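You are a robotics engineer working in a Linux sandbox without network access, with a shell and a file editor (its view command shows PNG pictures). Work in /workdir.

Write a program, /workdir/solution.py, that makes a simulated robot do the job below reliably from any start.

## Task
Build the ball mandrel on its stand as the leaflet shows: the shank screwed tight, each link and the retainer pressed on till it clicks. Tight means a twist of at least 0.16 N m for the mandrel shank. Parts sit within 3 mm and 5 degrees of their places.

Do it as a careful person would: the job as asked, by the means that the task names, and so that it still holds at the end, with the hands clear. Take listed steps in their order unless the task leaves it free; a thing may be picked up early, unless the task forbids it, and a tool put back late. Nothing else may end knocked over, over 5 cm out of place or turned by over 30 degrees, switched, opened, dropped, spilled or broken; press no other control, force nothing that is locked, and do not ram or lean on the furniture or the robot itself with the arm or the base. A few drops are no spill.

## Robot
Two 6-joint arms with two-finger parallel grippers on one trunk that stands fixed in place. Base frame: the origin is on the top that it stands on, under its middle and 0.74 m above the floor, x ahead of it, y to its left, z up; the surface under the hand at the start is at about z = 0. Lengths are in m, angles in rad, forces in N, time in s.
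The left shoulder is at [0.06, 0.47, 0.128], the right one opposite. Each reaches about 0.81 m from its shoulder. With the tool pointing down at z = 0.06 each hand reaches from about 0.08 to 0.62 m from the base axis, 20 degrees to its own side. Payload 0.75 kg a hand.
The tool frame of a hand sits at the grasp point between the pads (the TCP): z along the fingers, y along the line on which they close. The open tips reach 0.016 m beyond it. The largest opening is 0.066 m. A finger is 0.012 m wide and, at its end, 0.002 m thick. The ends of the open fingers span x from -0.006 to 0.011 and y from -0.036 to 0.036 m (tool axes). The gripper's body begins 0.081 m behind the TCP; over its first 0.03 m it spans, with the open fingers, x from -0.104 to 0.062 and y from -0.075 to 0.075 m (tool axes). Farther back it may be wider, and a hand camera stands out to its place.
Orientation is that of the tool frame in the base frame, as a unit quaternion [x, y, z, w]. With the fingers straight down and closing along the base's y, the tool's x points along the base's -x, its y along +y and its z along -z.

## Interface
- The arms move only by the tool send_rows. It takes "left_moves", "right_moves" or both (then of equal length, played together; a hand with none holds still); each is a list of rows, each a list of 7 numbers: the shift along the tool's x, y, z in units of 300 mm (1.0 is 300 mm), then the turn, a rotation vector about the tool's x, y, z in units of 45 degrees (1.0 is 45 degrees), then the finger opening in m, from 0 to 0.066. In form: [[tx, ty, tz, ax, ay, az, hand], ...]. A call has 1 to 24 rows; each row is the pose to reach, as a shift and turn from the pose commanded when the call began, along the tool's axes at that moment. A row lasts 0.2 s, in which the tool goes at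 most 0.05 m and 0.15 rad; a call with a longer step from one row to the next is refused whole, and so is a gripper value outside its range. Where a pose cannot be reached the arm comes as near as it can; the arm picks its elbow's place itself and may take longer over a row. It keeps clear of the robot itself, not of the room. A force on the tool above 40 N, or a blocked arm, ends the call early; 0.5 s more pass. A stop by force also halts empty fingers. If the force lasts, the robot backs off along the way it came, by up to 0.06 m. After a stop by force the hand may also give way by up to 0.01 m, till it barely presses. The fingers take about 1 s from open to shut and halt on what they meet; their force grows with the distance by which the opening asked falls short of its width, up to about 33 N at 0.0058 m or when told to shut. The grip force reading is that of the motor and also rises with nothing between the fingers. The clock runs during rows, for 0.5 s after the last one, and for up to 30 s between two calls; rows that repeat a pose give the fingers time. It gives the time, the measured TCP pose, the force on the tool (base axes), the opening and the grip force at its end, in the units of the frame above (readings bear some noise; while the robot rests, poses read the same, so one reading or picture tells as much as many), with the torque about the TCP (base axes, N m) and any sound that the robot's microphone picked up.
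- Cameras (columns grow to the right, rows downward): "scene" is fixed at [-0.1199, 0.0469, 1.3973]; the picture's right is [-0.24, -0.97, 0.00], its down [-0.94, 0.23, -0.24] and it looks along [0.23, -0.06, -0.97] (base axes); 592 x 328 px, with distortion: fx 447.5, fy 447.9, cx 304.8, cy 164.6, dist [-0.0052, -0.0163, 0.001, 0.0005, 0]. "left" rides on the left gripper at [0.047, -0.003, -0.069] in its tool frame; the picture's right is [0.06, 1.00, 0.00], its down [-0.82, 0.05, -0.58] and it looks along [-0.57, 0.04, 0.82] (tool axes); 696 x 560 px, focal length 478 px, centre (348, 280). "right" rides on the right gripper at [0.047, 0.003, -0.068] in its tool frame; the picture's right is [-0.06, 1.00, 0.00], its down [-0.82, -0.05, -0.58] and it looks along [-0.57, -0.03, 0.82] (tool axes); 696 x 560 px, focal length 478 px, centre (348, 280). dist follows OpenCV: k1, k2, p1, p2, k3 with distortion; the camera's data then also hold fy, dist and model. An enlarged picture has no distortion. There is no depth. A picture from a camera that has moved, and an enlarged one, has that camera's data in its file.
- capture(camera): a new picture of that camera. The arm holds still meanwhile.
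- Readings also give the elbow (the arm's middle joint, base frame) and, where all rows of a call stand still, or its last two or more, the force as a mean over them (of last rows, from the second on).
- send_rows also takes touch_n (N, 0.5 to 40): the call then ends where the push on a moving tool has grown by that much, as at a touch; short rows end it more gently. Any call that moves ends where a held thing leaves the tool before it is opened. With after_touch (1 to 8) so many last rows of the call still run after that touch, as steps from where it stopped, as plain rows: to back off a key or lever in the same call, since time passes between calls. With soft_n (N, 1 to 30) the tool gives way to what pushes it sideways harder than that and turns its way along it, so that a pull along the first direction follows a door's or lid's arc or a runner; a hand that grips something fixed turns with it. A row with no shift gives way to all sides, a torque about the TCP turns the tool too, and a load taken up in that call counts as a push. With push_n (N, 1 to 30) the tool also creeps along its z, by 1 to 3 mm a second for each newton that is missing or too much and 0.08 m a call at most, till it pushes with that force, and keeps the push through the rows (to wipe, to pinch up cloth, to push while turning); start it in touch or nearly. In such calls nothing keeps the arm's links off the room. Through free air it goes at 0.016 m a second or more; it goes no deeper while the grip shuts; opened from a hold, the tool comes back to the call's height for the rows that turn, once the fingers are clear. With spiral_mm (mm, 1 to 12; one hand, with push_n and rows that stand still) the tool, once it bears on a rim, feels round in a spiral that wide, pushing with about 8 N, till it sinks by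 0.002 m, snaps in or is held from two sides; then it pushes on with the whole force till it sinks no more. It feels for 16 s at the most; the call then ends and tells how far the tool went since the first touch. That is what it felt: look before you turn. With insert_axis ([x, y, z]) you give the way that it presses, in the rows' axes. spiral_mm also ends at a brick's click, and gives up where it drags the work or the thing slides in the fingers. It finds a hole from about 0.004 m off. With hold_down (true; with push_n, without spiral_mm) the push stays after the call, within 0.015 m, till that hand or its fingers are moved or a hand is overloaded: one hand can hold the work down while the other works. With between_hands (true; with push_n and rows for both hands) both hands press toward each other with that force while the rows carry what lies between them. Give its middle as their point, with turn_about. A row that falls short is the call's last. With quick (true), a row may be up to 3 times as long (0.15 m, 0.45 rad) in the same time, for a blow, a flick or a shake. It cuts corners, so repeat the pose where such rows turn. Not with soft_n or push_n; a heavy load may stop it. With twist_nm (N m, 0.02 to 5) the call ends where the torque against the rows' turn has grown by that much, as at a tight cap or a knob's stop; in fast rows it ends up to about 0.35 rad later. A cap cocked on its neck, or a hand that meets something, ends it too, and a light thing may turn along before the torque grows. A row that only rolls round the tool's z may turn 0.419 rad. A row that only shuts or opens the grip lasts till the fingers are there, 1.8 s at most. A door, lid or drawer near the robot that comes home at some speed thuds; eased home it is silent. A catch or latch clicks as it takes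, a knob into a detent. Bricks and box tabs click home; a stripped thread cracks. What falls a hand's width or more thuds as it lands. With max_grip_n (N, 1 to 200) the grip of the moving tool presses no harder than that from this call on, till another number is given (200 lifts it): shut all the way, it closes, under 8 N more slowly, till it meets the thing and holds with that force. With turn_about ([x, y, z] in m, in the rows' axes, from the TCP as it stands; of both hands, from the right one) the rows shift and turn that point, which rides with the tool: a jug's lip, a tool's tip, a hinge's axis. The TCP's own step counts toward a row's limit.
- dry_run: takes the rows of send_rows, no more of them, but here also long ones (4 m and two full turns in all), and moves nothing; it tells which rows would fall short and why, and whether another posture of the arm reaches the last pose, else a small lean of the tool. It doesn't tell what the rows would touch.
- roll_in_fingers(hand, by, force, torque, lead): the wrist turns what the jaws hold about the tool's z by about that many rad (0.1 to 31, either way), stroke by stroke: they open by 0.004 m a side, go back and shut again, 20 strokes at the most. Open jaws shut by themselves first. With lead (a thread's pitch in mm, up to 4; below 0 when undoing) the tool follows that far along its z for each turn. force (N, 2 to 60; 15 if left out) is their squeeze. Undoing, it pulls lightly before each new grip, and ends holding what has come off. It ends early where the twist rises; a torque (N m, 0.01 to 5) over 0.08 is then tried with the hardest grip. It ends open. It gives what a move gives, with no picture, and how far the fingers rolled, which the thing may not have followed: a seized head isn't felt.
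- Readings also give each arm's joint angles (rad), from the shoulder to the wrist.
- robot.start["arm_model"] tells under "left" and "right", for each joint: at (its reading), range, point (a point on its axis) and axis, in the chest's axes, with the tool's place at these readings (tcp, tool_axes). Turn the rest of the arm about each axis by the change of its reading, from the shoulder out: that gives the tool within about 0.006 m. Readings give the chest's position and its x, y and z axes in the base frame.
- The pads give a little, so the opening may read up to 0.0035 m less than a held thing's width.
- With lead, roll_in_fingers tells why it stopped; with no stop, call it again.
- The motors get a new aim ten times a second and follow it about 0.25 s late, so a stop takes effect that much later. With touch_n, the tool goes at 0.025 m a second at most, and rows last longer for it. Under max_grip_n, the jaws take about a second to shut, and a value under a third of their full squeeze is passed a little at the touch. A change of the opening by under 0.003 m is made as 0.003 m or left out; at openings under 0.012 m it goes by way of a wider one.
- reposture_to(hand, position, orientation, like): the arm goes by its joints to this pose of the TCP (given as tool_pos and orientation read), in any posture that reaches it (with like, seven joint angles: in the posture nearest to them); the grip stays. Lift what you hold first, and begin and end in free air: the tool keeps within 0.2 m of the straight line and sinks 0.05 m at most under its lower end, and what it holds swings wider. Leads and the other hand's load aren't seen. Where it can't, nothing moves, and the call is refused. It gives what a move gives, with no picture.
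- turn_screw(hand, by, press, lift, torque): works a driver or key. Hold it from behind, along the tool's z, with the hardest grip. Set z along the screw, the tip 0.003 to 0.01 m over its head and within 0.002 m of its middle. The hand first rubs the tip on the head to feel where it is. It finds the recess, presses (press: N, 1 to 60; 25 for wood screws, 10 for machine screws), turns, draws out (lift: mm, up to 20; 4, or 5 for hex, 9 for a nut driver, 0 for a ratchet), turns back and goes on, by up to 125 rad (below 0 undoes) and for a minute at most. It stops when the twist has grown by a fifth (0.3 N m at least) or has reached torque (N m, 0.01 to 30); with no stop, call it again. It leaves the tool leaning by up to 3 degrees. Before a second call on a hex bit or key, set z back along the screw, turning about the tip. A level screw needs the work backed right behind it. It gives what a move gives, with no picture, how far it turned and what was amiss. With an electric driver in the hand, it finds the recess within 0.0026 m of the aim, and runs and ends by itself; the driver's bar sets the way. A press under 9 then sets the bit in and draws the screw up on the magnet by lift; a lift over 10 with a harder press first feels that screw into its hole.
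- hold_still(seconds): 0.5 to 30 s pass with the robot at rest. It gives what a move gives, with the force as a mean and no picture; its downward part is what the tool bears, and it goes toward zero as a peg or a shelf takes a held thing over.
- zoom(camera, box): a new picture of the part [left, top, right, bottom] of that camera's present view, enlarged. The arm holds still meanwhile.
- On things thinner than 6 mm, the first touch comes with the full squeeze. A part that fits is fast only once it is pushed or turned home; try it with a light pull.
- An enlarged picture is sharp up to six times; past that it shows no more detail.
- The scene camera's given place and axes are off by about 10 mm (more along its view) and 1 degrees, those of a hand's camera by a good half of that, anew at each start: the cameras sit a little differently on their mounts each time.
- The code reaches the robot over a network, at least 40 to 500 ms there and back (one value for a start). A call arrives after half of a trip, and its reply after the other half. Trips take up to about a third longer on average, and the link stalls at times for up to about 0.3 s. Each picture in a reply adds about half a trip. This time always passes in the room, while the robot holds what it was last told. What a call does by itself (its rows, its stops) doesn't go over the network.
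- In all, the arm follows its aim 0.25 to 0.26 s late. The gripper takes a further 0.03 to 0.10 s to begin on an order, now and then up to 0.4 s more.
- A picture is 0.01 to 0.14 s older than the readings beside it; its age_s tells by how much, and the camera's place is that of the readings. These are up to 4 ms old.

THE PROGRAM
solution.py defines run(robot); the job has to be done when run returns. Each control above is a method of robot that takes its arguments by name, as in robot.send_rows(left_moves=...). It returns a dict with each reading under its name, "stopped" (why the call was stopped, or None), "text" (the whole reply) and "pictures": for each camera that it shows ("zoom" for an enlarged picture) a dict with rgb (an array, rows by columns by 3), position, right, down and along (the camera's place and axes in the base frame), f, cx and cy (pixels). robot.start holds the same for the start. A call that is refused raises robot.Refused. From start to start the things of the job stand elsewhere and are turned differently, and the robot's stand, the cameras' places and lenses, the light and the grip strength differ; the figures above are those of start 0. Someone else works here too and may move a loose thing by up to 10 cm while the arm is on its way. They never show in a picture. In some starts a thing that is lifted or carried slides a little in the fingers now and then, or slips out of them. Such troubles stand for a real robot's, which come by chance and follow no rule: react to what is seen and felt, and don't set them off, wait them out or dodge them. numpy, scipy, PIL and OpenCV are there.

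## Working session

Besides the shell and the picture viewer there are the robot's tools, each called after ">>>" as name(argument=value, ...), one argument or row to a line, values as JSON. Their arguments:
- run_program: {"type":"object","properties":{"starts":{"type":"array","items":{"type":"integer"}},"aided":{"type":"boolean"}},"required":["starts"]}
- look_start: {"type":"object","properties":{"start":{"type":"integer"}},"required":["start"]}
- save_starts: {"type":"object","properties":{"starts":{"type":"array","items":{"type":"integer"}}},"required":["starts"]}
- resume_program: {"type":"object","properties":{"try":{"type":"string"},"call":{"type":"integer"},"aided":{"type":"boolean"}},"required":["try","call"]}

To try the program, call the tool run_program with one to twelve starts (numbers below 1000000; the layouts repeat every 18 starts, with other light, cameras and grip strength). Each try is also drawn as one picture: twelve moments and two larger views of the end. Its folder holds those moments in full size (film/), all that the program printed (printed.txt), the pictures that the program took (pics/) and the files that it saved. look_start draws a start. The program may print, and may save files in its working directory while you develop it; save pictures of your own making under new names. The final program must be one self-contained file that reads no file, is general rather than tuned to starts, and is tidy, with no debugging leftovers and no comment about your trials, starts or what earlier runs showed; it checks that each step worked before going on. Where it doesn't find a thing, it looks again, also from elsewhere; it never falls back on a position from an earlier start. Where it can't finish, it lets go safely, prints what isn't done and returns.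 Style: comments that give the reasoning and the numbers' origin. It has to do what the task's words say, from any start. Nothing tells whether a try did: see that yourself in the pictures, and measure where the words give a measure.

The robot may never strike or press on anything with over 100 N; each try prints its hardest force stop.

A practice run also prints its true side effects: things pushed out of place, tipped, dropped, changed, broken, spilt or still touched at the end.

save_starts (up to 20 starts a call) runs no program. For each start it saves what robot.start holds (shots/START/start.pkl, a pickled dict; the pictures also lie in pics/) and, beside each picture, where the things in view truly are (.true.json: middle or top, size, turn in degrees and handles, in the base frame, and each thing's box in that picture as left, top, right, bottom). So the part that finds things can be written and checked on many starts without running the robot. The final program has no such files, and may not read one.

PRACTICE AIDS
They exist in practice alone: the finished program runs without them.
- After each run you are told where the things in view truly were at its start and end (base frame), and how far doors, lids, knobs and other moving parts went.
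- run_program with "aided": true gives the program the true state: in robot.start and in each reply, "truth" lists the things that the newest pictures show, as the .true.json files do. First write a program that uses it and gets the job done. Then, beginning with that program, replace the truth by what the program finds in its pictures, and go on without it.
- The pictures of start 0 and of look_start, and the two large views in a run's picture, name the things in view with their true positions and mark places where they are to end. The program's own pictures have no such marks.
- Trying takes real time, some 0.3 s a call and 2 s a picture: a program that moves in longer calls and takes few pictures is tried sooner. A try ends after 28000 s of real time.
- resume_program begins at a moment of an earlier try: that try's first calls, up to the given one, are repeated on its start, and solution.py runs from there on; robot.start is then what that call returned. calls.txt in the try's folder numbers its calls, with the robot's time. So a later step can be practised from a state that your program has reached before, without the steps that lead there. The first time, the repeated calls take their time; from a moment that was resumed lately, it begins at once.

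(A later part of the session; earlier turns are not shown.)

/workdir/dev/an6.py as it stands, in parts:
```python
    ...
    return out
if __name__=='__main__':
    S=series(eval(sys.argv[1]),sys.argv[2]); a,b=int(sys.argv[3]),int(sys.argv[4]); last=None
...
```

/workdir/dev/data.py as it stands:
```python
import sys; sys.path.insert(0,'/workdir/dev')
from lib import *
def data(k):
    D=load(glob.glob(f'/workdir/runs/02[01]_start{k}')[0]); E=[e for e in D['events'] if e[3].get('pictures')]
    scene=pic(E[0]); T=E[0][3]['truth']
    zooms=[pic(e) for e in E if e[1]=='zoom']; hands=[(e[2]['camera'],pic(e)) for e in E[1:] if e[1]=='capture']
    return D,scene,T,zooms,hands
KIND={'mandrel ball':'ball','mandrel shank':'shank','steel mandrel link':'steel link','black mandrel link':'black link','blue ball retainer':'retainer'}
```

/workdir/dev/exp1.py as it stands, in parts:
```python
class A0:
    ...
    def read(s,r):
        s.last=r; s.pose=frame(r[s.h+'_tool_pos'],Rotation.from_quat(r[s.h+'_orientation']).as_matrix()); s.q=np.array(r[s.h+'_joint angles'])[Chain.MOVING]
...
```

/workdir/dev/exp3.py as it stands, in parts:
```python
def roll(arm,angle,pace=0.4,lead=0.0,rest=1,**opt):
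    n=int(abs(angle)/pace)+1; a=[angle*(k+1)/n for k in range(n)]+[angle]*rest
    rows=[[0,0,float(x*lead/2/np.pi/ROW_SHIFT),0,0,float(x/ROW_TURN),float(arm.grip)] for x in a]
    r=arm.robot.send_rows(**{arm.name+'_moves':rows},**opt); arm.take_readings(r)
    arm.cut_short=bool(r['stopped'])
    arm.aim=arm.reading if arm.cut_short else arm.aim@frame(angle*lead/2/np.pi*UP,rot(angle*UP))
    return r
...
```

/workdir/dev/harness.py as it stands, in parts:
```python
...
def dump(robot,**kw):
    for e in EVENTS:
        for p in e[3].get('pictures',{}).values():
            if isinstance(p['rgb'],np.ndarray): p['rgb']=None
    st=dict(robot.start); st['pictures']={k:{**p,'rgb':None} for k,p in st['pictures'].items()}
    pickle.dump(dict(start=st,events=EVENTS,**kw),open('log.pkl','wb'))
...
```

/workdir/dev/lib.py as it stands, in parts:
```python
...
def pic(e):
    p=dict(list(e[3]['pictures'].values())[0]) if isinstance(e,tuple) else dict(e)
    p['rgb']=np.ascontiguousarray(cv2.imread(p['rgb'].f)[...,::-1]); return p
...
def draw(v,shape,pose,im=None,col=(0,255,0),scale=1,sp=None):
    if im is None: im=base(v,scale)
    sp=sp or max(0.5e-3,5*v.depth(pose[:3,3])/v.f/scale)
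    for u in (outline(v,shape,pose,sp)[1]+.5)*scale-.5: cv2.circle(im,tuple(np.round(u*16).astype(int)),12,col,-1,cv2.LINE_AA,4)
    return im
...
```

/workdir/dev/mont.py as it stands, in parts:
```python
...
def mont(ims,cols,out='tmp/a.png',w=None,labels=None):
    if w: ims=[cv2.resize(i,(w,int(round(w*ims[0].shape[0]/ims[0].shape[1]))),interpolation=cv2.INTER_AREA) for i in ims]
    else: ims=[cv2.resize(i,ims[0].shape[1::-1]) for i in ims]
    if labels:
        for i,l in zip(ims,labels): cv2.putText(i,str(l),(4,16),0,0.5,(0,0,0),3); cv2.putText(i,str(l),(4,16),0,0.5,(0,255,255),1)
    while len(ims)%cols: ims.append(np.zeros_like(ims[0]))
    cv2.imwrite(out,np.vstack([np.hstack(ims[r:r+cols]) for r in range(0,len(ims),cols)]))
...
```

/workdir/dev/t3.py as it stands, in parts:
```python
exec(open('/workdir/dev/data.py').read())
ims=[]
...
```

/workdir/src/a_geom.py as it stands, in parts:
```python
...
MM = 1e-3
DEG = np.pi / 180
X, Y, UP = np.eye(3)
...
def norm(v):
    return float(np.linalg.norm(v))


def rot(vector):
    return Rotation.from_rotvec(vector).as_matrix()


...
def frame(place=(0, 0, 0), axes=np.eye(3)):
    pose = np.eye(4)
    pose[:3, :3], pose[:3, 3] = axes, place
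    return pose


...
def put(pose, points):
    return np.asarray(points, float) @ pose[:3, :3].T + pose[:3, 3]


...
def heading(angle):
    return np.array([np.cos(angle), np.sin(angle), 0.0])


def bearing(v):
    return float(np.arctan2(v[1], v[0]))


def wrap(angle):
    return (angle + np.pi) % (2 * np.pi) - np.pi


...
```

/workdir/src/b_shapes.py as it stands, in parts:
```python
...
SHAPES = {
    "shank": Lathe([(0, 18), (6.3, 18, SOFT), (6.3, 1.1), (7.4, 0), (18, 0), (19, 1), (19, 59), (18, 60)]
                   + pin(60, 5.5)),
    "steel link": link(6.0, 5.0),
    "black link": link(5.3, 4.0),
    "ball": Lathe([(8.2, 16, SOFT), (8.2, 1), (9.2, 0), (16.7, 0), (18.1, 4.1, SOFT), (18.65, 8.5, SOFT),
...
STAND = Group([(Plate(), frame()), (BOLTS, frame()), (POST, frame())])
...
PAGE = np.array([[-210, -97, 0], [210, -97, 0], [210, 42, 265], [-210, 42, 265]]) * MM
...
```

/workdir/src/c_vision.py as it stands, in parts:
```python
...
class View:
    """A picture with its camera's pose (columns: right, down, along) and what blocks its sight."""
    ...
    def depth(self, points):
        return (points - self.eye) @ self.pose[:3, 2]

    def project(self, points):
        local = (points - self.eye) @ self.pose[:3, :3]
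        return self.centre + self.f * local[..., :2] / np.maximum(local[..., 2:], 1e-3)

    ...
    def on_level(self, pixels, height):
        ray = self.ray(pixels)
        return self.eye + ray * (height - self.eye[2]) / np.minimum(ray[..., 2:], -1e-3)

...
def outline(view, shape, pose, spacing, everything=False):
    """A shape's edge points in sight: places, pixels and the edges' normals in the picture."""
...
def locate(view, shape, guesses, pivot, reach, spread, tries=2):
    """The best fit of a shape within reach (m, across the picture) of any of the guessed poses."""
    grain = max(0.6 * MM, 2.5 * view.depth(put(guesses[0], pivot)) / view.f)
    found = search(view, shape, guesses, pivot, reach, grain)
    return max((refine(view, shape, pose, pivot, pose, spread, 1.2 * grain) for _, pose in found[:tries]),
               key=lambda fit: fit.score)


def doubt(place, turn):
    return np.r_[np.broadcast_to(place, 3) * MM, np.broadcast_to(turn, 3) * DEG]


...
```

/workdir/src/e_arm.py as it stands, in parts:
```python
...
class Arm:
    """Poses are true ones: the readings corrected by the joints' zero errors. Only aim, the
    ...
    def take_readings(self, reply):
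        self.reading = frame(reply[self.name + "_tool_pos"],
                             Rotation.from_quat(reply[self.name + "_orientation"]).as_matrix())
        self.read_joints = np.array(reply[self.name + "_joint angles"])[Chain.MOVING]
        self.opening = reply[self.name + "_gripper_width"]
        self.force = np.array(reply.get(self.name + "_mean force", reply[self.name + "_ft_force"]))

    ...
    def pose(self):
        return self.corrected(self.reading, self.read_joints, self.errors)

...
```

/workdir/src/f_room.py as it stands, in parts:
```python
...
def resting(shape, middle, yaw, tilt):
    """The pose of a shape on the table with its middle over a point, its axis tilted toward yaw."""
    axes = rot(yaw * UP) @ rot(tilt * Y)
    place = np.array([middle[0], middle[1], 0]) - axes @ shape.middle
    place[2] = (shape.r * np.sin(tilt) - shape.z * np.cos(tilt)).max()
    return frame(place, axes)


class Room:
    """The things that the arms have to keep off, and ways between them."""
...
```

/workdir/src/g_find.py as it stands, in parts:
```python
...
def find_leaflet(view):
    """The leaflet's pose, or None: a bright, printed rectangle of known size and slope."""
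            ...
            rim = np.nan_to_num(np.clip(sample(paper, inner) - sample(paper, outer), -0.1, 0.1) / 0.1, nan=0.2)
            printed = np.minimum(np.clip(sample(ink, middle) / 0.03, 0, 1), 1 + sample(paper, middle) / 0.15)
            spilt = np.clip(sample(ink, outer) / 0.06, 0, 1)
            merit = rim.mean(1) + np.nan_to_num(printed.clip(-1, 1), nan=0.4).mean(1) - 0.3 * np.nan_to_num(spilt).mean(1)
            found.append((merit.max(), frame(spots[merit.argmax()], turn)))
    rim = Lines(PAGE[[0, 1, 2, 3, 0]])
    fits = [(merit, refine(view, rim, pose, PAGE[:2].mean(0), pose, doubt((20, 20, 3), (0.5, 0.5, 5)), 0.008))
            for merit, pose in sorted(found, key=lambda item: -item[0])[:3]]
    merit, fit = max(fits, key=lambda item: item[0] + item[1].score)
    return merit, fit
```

View /workdir/tmp/a.png

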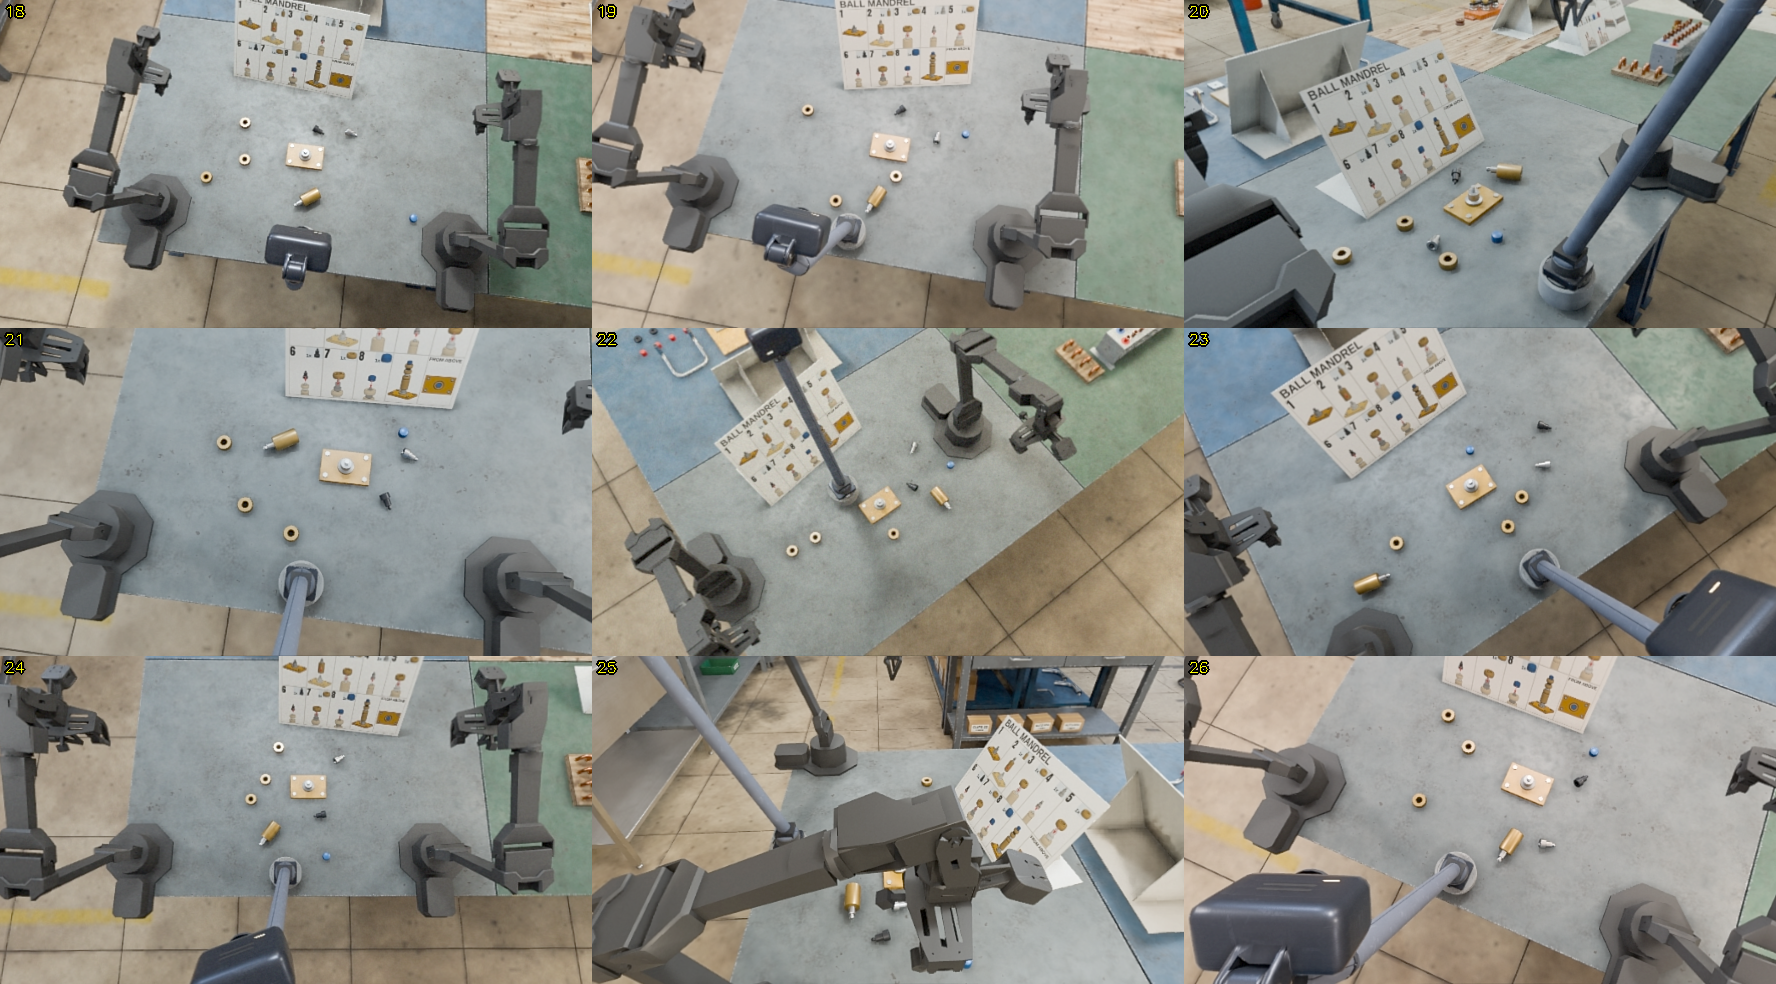

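View /workdir/tmp/b.png

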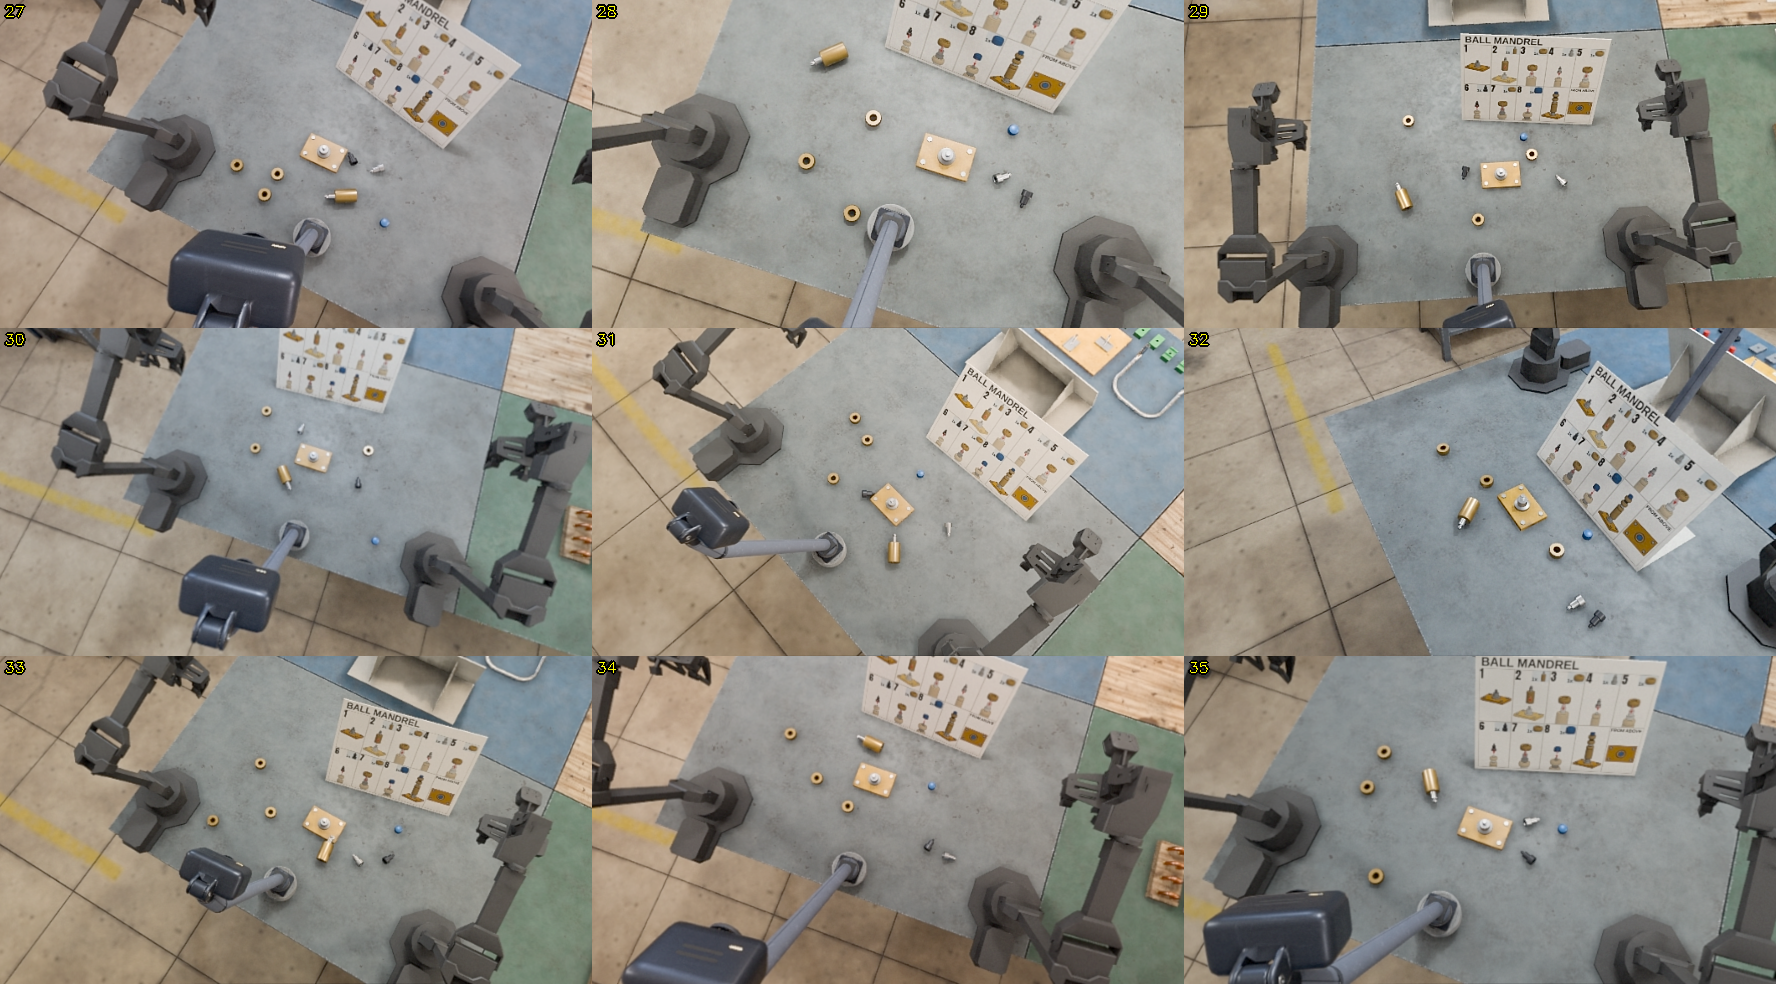

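```bash
cd /workdir; python3 - <<'E'
s=open('src/g_find.py').read()
s=s.replace('''    merit, fit = max(fits, key=lambda item: item[0] + item[1].score)
    return merit, fit''','''    merit, fit = max(fits, key=lambda item: item[0] + item[1].score)
    return merit + fit.score, flat(fit.pose)


def flat(pose):
    return frame([*pose[:2, 3], 0], rot(bearing(pose[:3, 0]) * UP))


# The table within the arms' reach, in cells of 3 mm, at about the height of the parts' middles.
CELL = 3 * MM
TABLE = np.dstack([*np.mgrid[-0.3:0.75:CELL, -0.6:0.6:CELL], np.full((350, 400), 0.012)])


def spots(view, balls, hulls, large=False):
    """Places that differ from the table round them, the plainest first, each with its colour. large
    asks for brass of the stand's size. What lies behind the balls or the hulls (sets of corners) is left out."""
    covered = np.zeros(view.size[::-1], np.uint8)
    for ball in balls[view.depth(balls[:, :3]) > 1.5 * balls[:, 3]]:
        cv2.circle(covered, view.project(ball[:3]).astype(int), int(view.f * ball[3] / view.depth(ball[:3])), 1, -1)
    for corners in hulls:
        if view.depth(corners).min() > 0.01:
            cv2.fillConvexPoly(covered, cv2.convexHull(view.project(corners).astype(np.int32)), 1)
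    pixels = view.project(TABLE).astype(np.float32)
    free = cv2.remap(covered, pixels, None, cv2.INTER_NEAREST, borderValue=1) == 0
    colours = view.colours(pixels)
    around = cv2.medianBlur(np.where(free[..., None], colours, np.median(colours[free], 0)).astype(np.uint8), 75)
    change = np.log((colours + 12) / (around + 12.0)) * free[..., None]
    warmth = change[..., 0] - change[..., 2]
    if large:
        strength = cv2.GaussianBlur(warmth.clip(-0.4, 0.4), (0, 0), 0.025 / CELL)
    else:
        strength = cv2.GaussianBlur(np.minimum(abs(change.mean(2)) + abs(warmth), 0.7), (0, 0), 0.006 / CELL)
        # Less whatever runs on straight for 12 cm: edges of the table, joints in the floor, poles.
        strokes = [cv2.line(np.zeros((41, 41), np.uint8), *(np.int32(20.5 + side * heading(angle)[:2])
                                                            for side in (-20, 20)), 1)
                   for angle in np.arange(0, 180, 10) * DEG]
        strength -= np.max([cv2.morphologyEx(strength, cv2.MORPH_OPEN, stroke) for stroke in strokes], 0)
        strength = cv2.GaussianBlur(strength, (0, 0), 0.008 / CELL)
    peaks = np.argwhere((strength == cv2.dilate(strength, np.ones((11, 11), np.uint8))) & (strength > 0.04))
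    warmth = cv2.GaussianBlur(warmth, (0, 0), 0.01 / CELL)
    return [(TABLE[i, j], warmth[i, j], strength[i, j]) for i, j in sorted(peaks, key=lambda peak: -strength[tuple(peak)])]
''')
open('src/g_find.py','w').write(s)
E
cat > dev/t4.py <<'E'
exec(open('/workdir/dev/data.py').read())
class R:
    def __init__(s,st): s.start=st
def setup(k):
    D,scene,T,zooms,hands=data(k); st=D['start']; st['pictures']={n:pic(p) for n,p in st['pictures'].items()}
    arms=[Arm(R(st),n) for n in ('left','right')]
    last=[e for e in D['events'] if e[1]=='send_rows'][1:]
    first=[i for i,e in enumerate(D['events']) if e[1]=='capture'][0]
    for a in arms: a.take_readings(D['events'][first-1][3])
    return D,scene,T,zooms,hands,arms
if __name__=='__main__':
  ims=[]
  for k in range(18,36):
    D,scene,T,zooms,hands,arms=setup(k); v=View(scene)
    t=[t for t in D['start']['truth']+T if t['name']=='leaflet']
    m,L=find_leaflet(v)
    balls=np.vstack([Room.BODY]+[a.balls(a.joints) for a in arms])+[0,0,0,.015]
    t0=time.time(); S=spots(v,balls,[put(L,PAGE*[1.05,1.1,1.05])],True)
    P=np.array([t['centre'] for t in T if t['name'] in KIND]); names=[KIND[t['name']] for t in T if t['name'] in KIND]
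    f=locate(v,STAND,[frame(S[0][0]*[1,1,0],rot(y*DEG*UP)) for y in range(0,180,10)],0.02*UP,0.03,doubt((20,20,2),(.5,.5,8)))
    Q=spots(v,balls,[put(L,PAGE*[1.05,1.1,1.05]),put(f.pose,Room.PLATE*1.05),put(f.pose,Room.PLATE*[.3,.2,3.4])])
    print(k,round(m,2),'stand',[(s[0][:2].round(2).tolist(),round(float(s[2]),2)) for s in S[:2]],round(f.score,2),round(time.time()-t0,1))
    out=[]
    for q in Q[:12]:
        d=np.linalg.norm(P[:,:2]-q[0][:2],axis=1); i=d.argmin()
        out.append('%s %.2f/%.2f'%(names[i][:3]+str(int(d[i]*1e3)) if d[i]<.05 else '--',q[2],q[1]))
    print('   ',len(P),len(Q),' '.join(out))
    im=draw(v,STAND,f.pose)
    for i,q in enumerate(Q[:12]): cv2.putText(im,str(i),v.project(q[0]).astype(int),0,.4,(0,0,255),1)
    ims.append(im)
  mont(ims[:9],3,w=592,labels=range(18,27)); mont(ims[9:],3,out='tmp/b.png',w=592,labels=range(27,36))
E
python3 dev/t4.py
```

```text
18 2.02 stand [([-0.13, -0.6], 0.28), ([-0.17, -0.37], 0.23)] 0.15 0.2
    7 56 bal28 0.51/0.45 bal32 0.42/0.26 bla42 0.42/-0.01 bal38 0.40/0.16 -- 0.40/0.00 -- 0.39/0.02 -- 0.39/0.00 ste49 0.36/0.02 ret41 0.35/-0.37 -- 0.34/0.31 -- 0.31/0.38 -- 0.29/-0.13
19 2.48 stand [([-0.12, -0.6], 0.33), ([-0.2, 0.56], 0.21)] 0.18 0.2
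    7 41 sha11 0.51/0.57 bla12 0.48/-0.02 bal16 0.46/0.31 ret22 0.36/-0.26 -- 0.31/0.00 bal20 0.28/0.21 -- 0.26/0.27 ste28 0.25/-0.00 -- 0.23/-0.12 -- 0.22/-0.29 -- 0.21/0.21 -- 0.21/-0.16
20 2.21 stand [([0.3, -0.05], 0.33), ([0.32, -0.22], 0.26)] 0.66 0.2
    7 24 sha19 0.58/0.98 bal9 0.56/0.53 bal9 0.50/0.49 ret12 0.47/-0.55 ste14 0.45/-0.07 bla16 0.41/0.00 bal6 0.41/0.38 -- 0.38/-0.27 -- 0.27/0.20 -- 0.22/-0.01 -- 0.17/0.02 -- 0.16/-0.42
21 2.35 stand [([-0.1, -0.08], 0.31), ([-0.09, -0.21], 0.29)] 0.17 0.2
    7 29 sha29 0.62/0.69 bal15 0.56/0.46 bal14 0.55/0.42 bla17 0.46/-0.05 bal22 0.43/0.36 ret17 0.36/-0.34 ste10 0.33/-0.04 -- 0.29/0.47 -- 0.21/0.01 -- 0.20/0.35 -- 0.16/0.33 -- 0.16/-0.01
22 2.57 stand [([0.51, -0.12], 0.28), ([0.12, 0.05], 0.27)] 0.15 0.2
    7 47 sha12 0.57/0.54 bla12 0.41/-0.04 bal10 0.41/0.27 bal7 0.39/0.23 bal4 0.38/0.33 -- 0.35/0.27 -- 0.32/0.36 -- 0.28/0.04 -- 0.26/0.07 -- 0.23/0.09 -- 0.20/0.04 -- 0.18/0.42
23 2.54 stand [([-0.12, 0.14], 0.33), ([0.27, 0.05], 0.28)] 0.08 0.2
    7 50 bal11 0.58/0.47 bla11 0.53/-0.00 sha17 0.46/0.88 bal12 0.45/0.51 bal9 0.45/0.57 ret13 0.36/-0.36 ste17 0.33/-0.01 -- 0.27/0.54 -- 0.25/0.04 -- 0.24/0.47 -- 0.23/0.38 -- 0.22/0.49
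24 2.53 stand [([0.28, -0.07], 0.28), ([-0.11, 0.16], 0.2)] 0.61 0.2
    7 45 sha23 0.51/0.67 bal16 0.50/0.42 bla13 0.46/-0.07 bal18 0.44/0.29 ret18 0.41/-0.36 bal16 0.39/0.19 -- 0.23/-0.35 -- 0.23/0.25 ste26 0.22/0.03 -- 0.19/0.02 -- 0.19/0.04 -- 0.13/0.17
25 2.13 stand [([-0.3, 0.08], 0.15), ([-0.09, 0.6], 0.13)] 0.21 0.2
    7 18 bla24 0.42/-0.04 sha46 0.42/0.07 -- 0.30/-0.08 -- 0.22/-0.17 -- 0.16/-0.18 -- 0.15/-0.18 -- 0.15/-0.17 -- 0.14/-0.08 -- 0.13/0.07 -- 0.08/0.10 -- 0.08/-0.07 -- 0.07/0.05
26 2.03 stand [([-0.1, -0.26], 0.35), ([-0.13, 0.42], 0.28)] 0.23 0.2
    7 35 sha26 0.54/0.59 bal19 0.49/0.38 bal16 0.47/0.33 bla9 0.47/-0.02 ret13 0.41/-0.33 -- 0.28/0.37 -- 0.28/0.34 ste5 0.24/0.01 -- 0.19/0.05 -- 0.15/0.29 -- 0.14/0.25 -- 0.14/0.21
27 2.59 stand [([-0.15, -0.12], 0.31), ([-0.19, 0.6], 0.21)] 0.21 0.2
    7 43 sha39 0.57/0.70 bal21 0.56/0.58 -- 0.47/0.37 bal17 0.44/0.51 ret7 0.42/-0.34 -- 0.24/0.39 -- 0.23/0.31 bal8 0.22/0.28 -- 0.21/0.01 -- 0.19/-0.12 -- 0.19/0.03 -- 0.19/-0.15
28 2.18 stand [([-0.21, 0.13], 0.29), ([0.17, -0.09], 0.25)] 0.16 0.2
    7 39 sha8 0.62/0.83 bal10 0.55/0.45 bla5 0.47/-0.01 bal11 0.45/0.27 -- 0.40/0.44 ret12 0.39/-0.32 -- 0.30/0.46 ste22 0.28/0.00 -- 0.24/0.29 -- 0.22/0.03 -- 0.18/0.23 -- 0.17/-0.17
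29 2.5 stand [([-0.13, -0.22], 0.38), ([-0.11, 0.19], 0.32)] 0.23 0.2
    7 46 sha23 0.58/0.50 bal12 0.51/0.45 bal13 0.48/0.30 bal16 0.38/0.27 ret17 0.37/-0.35 bla9 0.36/-0.02 -- 0.28/0.56 -- 0.25/0.47 -- 0.24/0.49 ste25 0.24/0.01 -- 0.24/0.44 -- 0.23/0.48
30 2.59 stand [([0.28, 0.04], 0.27), ([-0.1, 0.23], 0.22)] 0.46 0.2
    7 49 bal8 0.51/0.47 sha28 0.50/0.51 bal9 0.46/0.39 ret11 0.45/-0.36 bal14 0.40/0.20 bla21 0.36/-0.04 -- 0.19/0.03 -- 0.19/0.04 -- 0.18/-0.31 ste16 0.17/-0.00 -- 0.17/-0.27 -- 0.15/0.02
31 2.57 stand [([0.22, -0.03], 0.28), ([0.22, 0.02], 0.28)] 0.57 0.2
    7 40 sha27 0.55/0.55 bal17 0.52/0.48 bal17 0.50/0.48 bal19 0.48/0.44 ret21 0.37/-0.31 bla28 0.31/0.00 -- 0.30/-0.04 -- 0.22/-0.21 -- 0.22/0.03 -- 0.18/-0.13 -- 0.18/0.02 -- 0.17/-0.08
32 2.5 stand [([0.42, -0.0], 0.32), ([-0.21, 0.12], 0.25)] 0.63 0.2
    7 42 bal10 0.61/0.64 bal6 0.55/0.70 bal5 0.52/0.39 sha14 0.49/0.64 bla1 0.47/-0.03 ret5 0.37/-0.40 -- 0.34/0.08 ste13 0.31/0.03 -- 0.25/0.08 -- 0.24/0.02 -- 0.17/0.17 -- 0.16/0.17
33 2.71 stand [([-0.17, -0.22], 0.32), ([0.21, -0.05], 0.3)] 0.25 0.2
    7 49 bal15 0.57/0.54 bal13 0.54/0.69 -- 0.44/0.33 bla24 0.44/-0.00 ret16 0.42/-0.38 -- 0.31/0.35 -- 0.29/-0.28 -- 0.26/-0.19 ste25 0.23/0.02 -- 0.23/0.44 -- 0.22/-0.03 -- 0.22/-0.20
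34 2.36 stand [([0.28, 0.02], 0.28), ([0.28, 0.07], 0.27)] 0.58 0.2
    7 56 bal15 0.59/0.59 bal15 0.57/0.58 sha4 0.57/0.91 bal14 0.55/0.52 ret11 0.40/-0.36 bla23 0.37/-0.00 ste19 0.26/0.01 -- 0.23/0.02 -- 0.21/0.26 -- 0.18/0.23 -- 0.17/-0.33 -- 0.17/-0.06
35 2.64 stand [([0.24, -0.04], 0.29), ([0.24, 0.0], 0.29)] 0.59 0.2
    7 47 bal2 0.57/0.66 bal3 0.55/0.58 sha26 0.55/0.52 bla3 0.41/-0.03 ret8 0.37/-0.40 -- 0.30/-0.15 ste8 0.26/0.03 -- 0.24/0.03 bal16 0.23/0.16 -- 0.22/0.32 -- 0.20/0.59 -- 0.20/-0.11
```

```bash
cd /workdir; python3 - <<'E'
s=open('src/g_find.py').read()
i=s.index("    around = cv2.medianBlur")
s=s[:i]+'''    core = free & (np.linalg.norm(TABLE - [0.25, 0, 0], axis=2) < 0.3)
    if core.sum() < 500:
        return []
    table = np.median(colours[core], 0)
    colours[~free] = table

    def against(ground):
        change = np.log((colours + 12) / (ground + 12.0))
        return change.mean(2), change[..., 0] - change[..., 2]

    light, warmth = against(table)
    bare = ((abs(light) < 0.4) & (abs(warmth) < 0.12)).astype(np.float32)
    if large:
        strength = cv2.GaussianBlur(warmth.clip(-0.4, 0.4), (0, 0), 0.025 / CELL)
    else:
        light, warmth = against(cv2.medianBlur(colours.astype(np.uint8), 45))
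        strength = cv2.GaussianBlur(np.minimum(abs(light) + abs(warmth), 0.7), (0, 0), 0.006 / CELL)
        # Less whatever runs on straight for 12 cm: edges of the table, joints in the floor, poles.
        strokes = [cv2.line(np.zeros((41, 41), np.uint8), *(np.int32(20.5 + side * heading(angle)[:2])
                                                            for side in (-20, 20)), 1)
                   for angle in np.arange(0, 180, 10) * DEG]
        strength -= np.max([cv2.morphologyEx(strength, cv2.MORPH_OPEN, stroke) for stroke in strokes], 0)
        strength = cv2.GaussianBlur(strength, (0, 0), 0.008 / CELL)
    # A thing on the table has bare table on most sides; one on the floor or the next bench has not.
    size = 81 if large else 51
    strength *= np.clip((cv2.blur(bare, (size, size)) - 0.4) / 0.35, 0, 1)
    peaks = np.argwhere((strength == cv2.dilate(strength, np.ones((11, 11), np.uint8))) & (strength > 0.06))
    warmth = cv2.GaussianBlur(warmth, (0, 0), 0.01 / CELL)
    return [(TABLE[i, j], warmth[i, j], strength[i, j]) for i, j in sorted(peaks, key=lambda peak: -strength[tuple(peak)])]
'''
open('src/g_find.py','w').write(s)
E
python3 dev/t4.py
```

```text
18 2.02 stand [([0.25, 0.06], 0.21), ([0.16, 0.36], 0.1)] 0.37 0.2
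    7 23 bal28 0.53/0.45 bla42 0.43/-0.01 bal32 0.42/0.25 -- 0.41/0.05 -- 0.41/-0.02 bal36 0.40/0.17 -- 0.39/0.01 ret41 0.37/-0.36 ste49 0.35/0.02 -- 0.25/0.01 -- 0.25/-0.04 -- 0.24/0.16
19 2.48 stand [([0.27, -0.05], 0.21), ([0.12, -0.04], 0.19)] 0.43 0.2
    7 15 sha12 0.53/0.57 bla15 0.47/-0.02 bal16 0.45/0.30 ret22 0.35/-0.25 -- 0.31/0.02 bal20 0.30/0.21 ste28 0.26/-0.00 -- 0.16/0.00 -- 0.16/0.03 -- 0.12/-0.03 -- 0.11/0.04 -- 0.11/-0.09
20 2.21 stand [([0.3, -0.06], 0.32), ([0.32, -0.22], 0.27)] 0.67 0.2
    7 17 bal9 0.57/0.53 bal9 0.50/0.49 sha19 0.50/0.94 ret9 0.46/-0.51 ste14 0.45/-0.06 bal6 0.41/0.38 bla16 0.40/0.01 -- 0.38/-0.26 -- 0.24/-0.01 -- 0.17/-0.06 -- 0.17/0.02 -- 0.14/0.05
21 2.35 stand [([-0.09, -0.21], 0.3), ([-0.1, -0.09], 0.3)] 0.17 0.2
    7 19 sha29 0.62/0.67 bal15 0.57/0.47 bal14 0.55/0.42 bla18 0.46/-0.05 bal22 0.45/0.37 ret17 0.36/-0.33 ste10 0.33/-0.04 -- 0.26/0.36 -- 0.18/0.01 -- 0.14/0.35 -- 0.13/0.28 -- 0.12/0.39
22 2.57 stand [([0.12, 0.05], 0.29), ([0.5, -0.15], 0.27)] 0.5 0.2
    7 29 sha12 0.58/0.52 bal4 0.43/0.34 bal8 0.42/0.27 bla12 0.40/-0.03 bal7 0.40/0.22 -- 0.27/0.03 -- 0.26/0.02 -- 0.26/0.11 -- 0.25/0.31 -- 0.21/0.06 ret4 0.19/-0.30 ste12 0.18/0.02
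23 2.54 stand [([0.27, 0.01], 0.29), ([0.27, 0.04], 0.29)] 0.56 0.2
    7 17 bal11 0.58/0.48 bla11 0.53/-0.00 bal12 0.49/0.51 bal9 0.49/0.56 sha13 0.45/0.79 -- 0.45/0.38 ret10 0.38/-0.34 ste17 0.33/-0.00 -- 0.27/0.04 -- 0.17/0.06 -- 0.12/0.08 -- 0.12/-0.05
24 2.53 stand [([0.28, -0.07], 0.29), ([0.28, -0.04], 0.29)] 0.58 0.2
    7 14 sha26 0.55/0.67 bal16 0.52/0.43 bla13 0.49/-0.04 bal18 0.44/0.29 bal16 0.40/0.18 ret18 0.40/-0.36 ste26 0.22/0.03 -- 0.20/0.04 -- 0.19/0.05 -- 0.12/-0.02 -- 0.11/0.05 -- 0.08/0.03
25 2.13 stand [([-0.09, 0.6], 0.24), ([-0.3, 0.53], 0.22)] 0.16 0.2
    7 15 bla24 0.51/0.03 sha44 0.47/0.22 -- 0.34/0.02 -- 0.20/0.33 -- 0.19/0.06 -- 0.19/0.05 -- 0.17/0.11 -- 0.17/0.24 -- 0.14/0.00 -- 0.13/-0.00 -- 0.13/0.13 -- 0.12/-0.15
26 2.03 stand [([-0.11, -0.28], 0.25), ([0.29, -0.07], 0.24)] 0.14 0.2
    7 17 sha26 0.56/0.57 bal19 0.50/0.38 bla9 0.48/-0.02 bal16 0.48/0.32 ret13 0.41/-0.33 ste6 0.25/0.02 -- 0.24/0.28 -- 0.19/0.27 -- 0.14/0.05 -- 0.14/0.24 -- 0.13/0.28 -- 0.13/0.20
27 2.59 stand [([-0.14, -0.16], 0.28), ([0.25, 0.1], 0.19)] 0.32 0.2
    7 25 sha39 0.59/0.68 bal21 0.56/0.58 bal13 0.45/0.54 ret7 0.42/-0.33 -- 0.26/0.39 bal8 0.24/0.29 -- 0.23/0.05 -- 0.22/0.03 ste20 0.22/0.03 bla32 0.22/0.32 -- 0.20/0.38 -- 0.19/0.29
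28 2.18 stand [([0.17, -0.09], 0.26), ([0.34, 0.25], 0.2)] 0.63 0.2
    7 21 sha8 0.63/0.81 bal10 0.54/0.44 bla5 0.47/-0.00 bal11 0.46/0.27 ret12 0.40/-0.32 -- 0.34/0.42 ste22 0.28/0.01 -- 0.23/0.06 -- 0.18/-0.17 -- 0.17/0.11 -- 0.16/-0.10 -- 0.15/0.38
29 2.5 stand [([0.27, -0.08], 0.29), ([0.28, -0.04], 0.29)] 0.62 0.2
    7 18 sha20 0.58/0.49 bal12 0.53/0.46 bal13 0.48/0.30 bla9 0.46/0.00 bal16 0.43/0.28 ret15 0.37/-0.35 ste25 0.26/0.02 -- 0.16/0.06 -- 0.15/0.05 -- 0.14/0.05 -- 0.14/0.05 -- 0.12/0.00
30 2.59 stand [([0.28, 0.0], 0.29), ([0.28, 0.03], 0.28)] 0.5 0.2
    7 17 bal8 0.52/0.47 sha28 0.51/0.53 bal9 0.48/0.39 ret11 0.43/-0.37 bal14 0.41/0.19 bla21 0.40/-0.04 ste16 0.17/-0.00 -- 0.13/0.03 -- 0.12/0.08 -- 0.11/0.04 -- 0.11/-0.00 -- 0.11/-0.03
31 2.57 stand [([0.22, -0.02], 0.3), ([0.22, 0.01], 0.29)] 0.55 0.2
    7 20 sha27 0.56/0.54 bal19 0.55/0.52 bal17 0.51/0.47 bal19 0.49/0.43 ret21 0.39/-0.30 -- 0.35/0.28 -- 0.30/0.05 bla28 0.28/0.01 -- 0.21/0.04 -- 0.18/0.04 ste25 0.16/0.03 -- 0.16/0.16
32 2.5 stand [([0.42, -0.01], 0.32), ([0.54, -0.08], 0.2)] 0.63 0.2
    7 24 bal10 0.60/0.64 bal6 0.56/0.69 bal9 0.53/0.38 sha14 0.51/0.63 bla1 0.47/-0.03 ret8 0.41/-0.43 -- 0.34/0.06 ste10 0.32/0.04 -- 0.23/0.02 -- 0.23/0.08 -- 0.14/-0.02 -- 0.11/0.01
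33 2.71 stand [([0.22, -0.05], 0.3), ([-0.16, -0.26], 0.29)] 0.55 0.2
    7 21 bal15 0.57/0.53 bal13 0.54/0.69 sha30 0.54/0.53 bla24 0.43/-0.00 ret16 0.43/-0.38 -- 0.34/-0.16 ste25 0.26/0.03 -- 0.26/0.05 -- 0.25/0.44 -- 0.22/0.28 -- 0.19/0.23 -- 0.17/0.02
34 2.36 stand [([0.28, 0.02], 0.28), ([0.4, 0.09], 0.22)] 0.57 0.2
    7 19 bal15 0.60/0.58 bal15 0.58/0.58 bal14 0.58/0.53 sha5 0.56/0.87 ret11 0.41/-0.35 bla23 0.34/-0.00 ste19 0.26/0.01 -- 0.19/0.05 -- 0.14/-0.02 -- 0.12/0.05 -- 0.11/-0.02 -- 0.08/-0.01
35 2.64 stand [([0.24, -0.04], 0.3), ([0.24, 0.0], 0.29)] 0.59 0.2
    7 25 bal2 0.60/0.65 bal3 0.59/0.57 sha26 0.55/0.50 bla3 0.42/-0.03 ret8 0.38/-0.39 ste8 0.26/0.03 -- 0.24/0.31 bal16 0.21/0.13 -- 0.16/0.03 -- 0.15/0.22 -- 0.14/-0.03 -- 0.13/0.27
```

```bash
cd /workdir; python3 - <<'E'
s=open('src/g_find.py').read()
s=s.replace("bare = ((abs(light) < 0.4) & (abs(warmth) < 0.12)).astype(np.float32)","bare = free & (abs(light) < 0.4) & (abs(warmth) < 0.12)")
s=s.replace('''    size = 81 if large else 51
    strength *= np.clip((cv2.blur(bare, (size, size)) - 0.4) / 0.35, 0, 1)
    peaks = np.argwhere((strength == cv2.dilate(strength, np.ones((11, 11), np.uint8))) & (strength > 0.06))''','''    around, apart = (81, 41) if large else (51, 13)
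    bare, free = (cv2.blur(np.float32(cells), (around, around)) for cells in (bare, free))
    strength *= np.clip((bare / (free + 0.01) - 0.35) / 0.35, 0, 1)
    peaks = np.argwhere((strength == cv2.dilate(strength, np.ones((apart, apart), np.uint8))) & (strength > 0.06))''')
s+='''

def tint(view, shape, pose):
    """How much lighter and how much warmer than the table a thing looks (logarithms)."""
    inside = np.zeros(view.size[::-1], np.uint8)
    cv2.fillConvexPoly(inside, cv2.convexHull(outline(view, shape, pose, 2 * MM, True)[1].astype(np.int32)), 1)
    if not inside.any():
        return 0.0, 0.0
    change = np.log((view.smooth[inside > 0] + 12) / (np.median(view.smooth[::8, ::8], (0, 1)) + 12))
    return np.percentile(change.mean(1), 70), np.mean(change[:, 0] - change[:, 2])


# The tilts (degrees) in which a part rests: a link lies on its collar and its ball end.
RESTS = {"shank": (90, 0), "steel link": (103, 0), "black link": (103, 0), "ball": (0, 90), "retainer": (0, 90, 180)}


def see_resting(view, kind, near, tilt, reach):
    shape = SHAPES[kind]
    yaws = range(0, 360, 12) if 0 < tilt < 180 else [0]
    return locate(view, shape, [resting(shape, near, yaw * DEG, tilt * DEG) for yaw in yaws], shape.middle, reach,
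                  doubt((20, 20, 6), (1.5, 1.5, 8)), tries=3)
'''
open('src/g_find.py','w').write(s)
E
cat > dev/t5.py <<'E'
exec(open('/workdir/dev/data.py').read())
rows=[]
for k in range(18,36):
    D,scene,T,zooms,hands=data(k); P=[t for t in T if 'leaflet' not in t['name']]
    for t,z in zip(P,zooms):
        if t['name'] not in KIND: continue
        v=View(z); near=v.on_level(v.size/2,.012); t0=time.time(); r={}
        for kind in SHAPES:
            for tilt in RESTS[kind]:
                f=see_resting(v,kind,near,tilt,.07); r[kind,tilt]=f
        own=r[KIND[t['name']],RESTS[KIND[t['name']]][0]]
        rows.append((k,KIND[t['name']],{q:(f.score,*tint(v,SHAPES[q[0]],f.pose),norm(f.pivot[:2]-t['centre'][:2])) for q,f in r.items()},wrap(bearing(own.pose[:3,2])-t['yaw']*DEG)/DEG,time.time()-t0))
pickle.dump(rows,open('tmp/t5.pkl','wb'))
for kind in SHAPES:
    R=[r for r in rows if r[1]==kind and r[0]!=25]; own=np.array([r[2][kind,RESTS[kind][0]] for r in R])
    print(kind,'score',np.sort(own[:,0]).round(2)[:20],'\n light',np.sort(own[:,1]).round(2)[[0,1,2,-3,-2,-1]],'warm',np.sort(own[:,2]).round(2)[[0,1,2,-3,-2,-1]],'dist',np.sort(own[:,3]).round(3)[-3:],'yaw',np.sort(abs(np.array([r[3] for r in R]))).round()[-3:],np.mean([r[4] for r in R]))
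    print('  others',{q[0][:3]+str(q[1]):round(max(r[2][q][0]-r[2][kind,RESTS[kind][0]][0] for r in R),2) for q in R[0][2]})
E
python3 dev/t5.py
```

```text
shank score [0.63 0.66 0.66 0.68 0.69 0.69 0.7  0.7  0.72 0.72 0.73 0.74 0.76 0.77 0.77 0.78 0.81] 
 light [-0.06 -0.04 -0.03  0.24  0.25  0.27] warm [0.52 0.53 0.54 0.69 0.74 0.74] dist [0.02  0.021 0.03 ] yaw [  1.   1. 179.] 0.7450137839597815
  others {'sha90': 0.0, 'sha0': -0.11, 'ste103': -0.16, 'ste0': -0.29, 'bla103': -0.15, 'bla0': -0.29, 'bal0': 0.25, 'bal90': 0.16, 'ret0': -0.11, 'ret90': 0.13, 'ret180': -0.18}
steel link score [0.33 0.34 0.35 0.37 0.44 0.71 0.71 0.71 0.71 0.72 0.73 0.74 0.75 0.75 0.79 0.82 0.83] 
 light [-0.72 -0.64 -0.43  0.25  0.29  0.36] warm [-0.05 -0.03 -0.02  0.03  0.03  0.03] dist [0.054 0.072 0.086] yaw [101. 103. 108.] 0.7540612781749052
  others {'sha90': -0.05, 'sha0': -0.01, 'ste103': 0.0, 'ste0': 0.1, 'bla103': 0.09, 'bla0': 0.09, 'bal0': 0.09, 'bal90': 0.34, 'ret0': 0.16, 'ret90': 0.17, 'ret180': 0.08}
black link score [0.25 0.27 0.3  0.43 0.58 0.65 0.73 0.73 0.77 0.79 0.79 0.81 0.81 0.81 0.82 0.82 0.82] 
 light [-0.88 -0.85 -0.75 -0.16 -0.04  0.03] warm [-0.06 -0.05 -0.04  0.01  0.01  0.25] dist [0.033 0.038 0.083] yaw [ 97. 157. 176.] 0.7461141418008244
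  others {'sha90': 0.19, 'sha0': -0.0, 'ste103': 0.46, 'ste0': 0.1, 'bla103': 0.0, 'bla0': 0.04, 'bal0': 0.03, 'bal90': 0.44, 'ret0': 0.23, 'ret90': 0.34, 'ret180': 0.06}
ball score [0.85 0.85 0.86 0.86 0.87 0.87 0.87 0.88 0.88 0.88 0.89 0.89 0.89 0.9  0.9  0.9  0.9  0.9  0.91 0.91] 
 light [0.02 0.08 0.09 0.49 0.49 0.49] warm [0.42 0.44 0.44 0.8  0.82 0.83] dist [0.071 0.077 0.081] yaw [155. 157. 160.] 0.7469087535259771
  others {'sha90': -0.26, 'sha0': -0.15, 'ste103': -0.1, 'ste0': -0.49, 'bla103': -0.27, 'bla0': -0.42, 'bal0': 0.0, 'bal90': -0.02, 'ret0': 0.06, 'ret90': -0.12, 'ret180': -0.29}
retainer score [0.69 0.77 0.89 0.91 0.93 0.95 0.96 0.96 0.97 0.98 0.99 0.99 0.99 0.99 1.   1.   1.  ] 
 light [-0.07 -0.05 -0.04  0.09  0.09  0.14] warm [-1.04 -0.97 -0.9  -0.71 -0.7  -0.7 ] dist [0.02  0.022 0.032] yaw [155. 169. 173.] 0.7540975879220402
  others {'sha90': -0.38, 'sha0': -0.48, 'ste103': -0.24, 'ste0': -0.3, 'bla103': -0.17, 'bla0': -0.27, 'bal0': -0.44, 'bal90': -0.18, 'ret0': 0.0, 'ret90': -0.24, 'ret180': -0.26}
```

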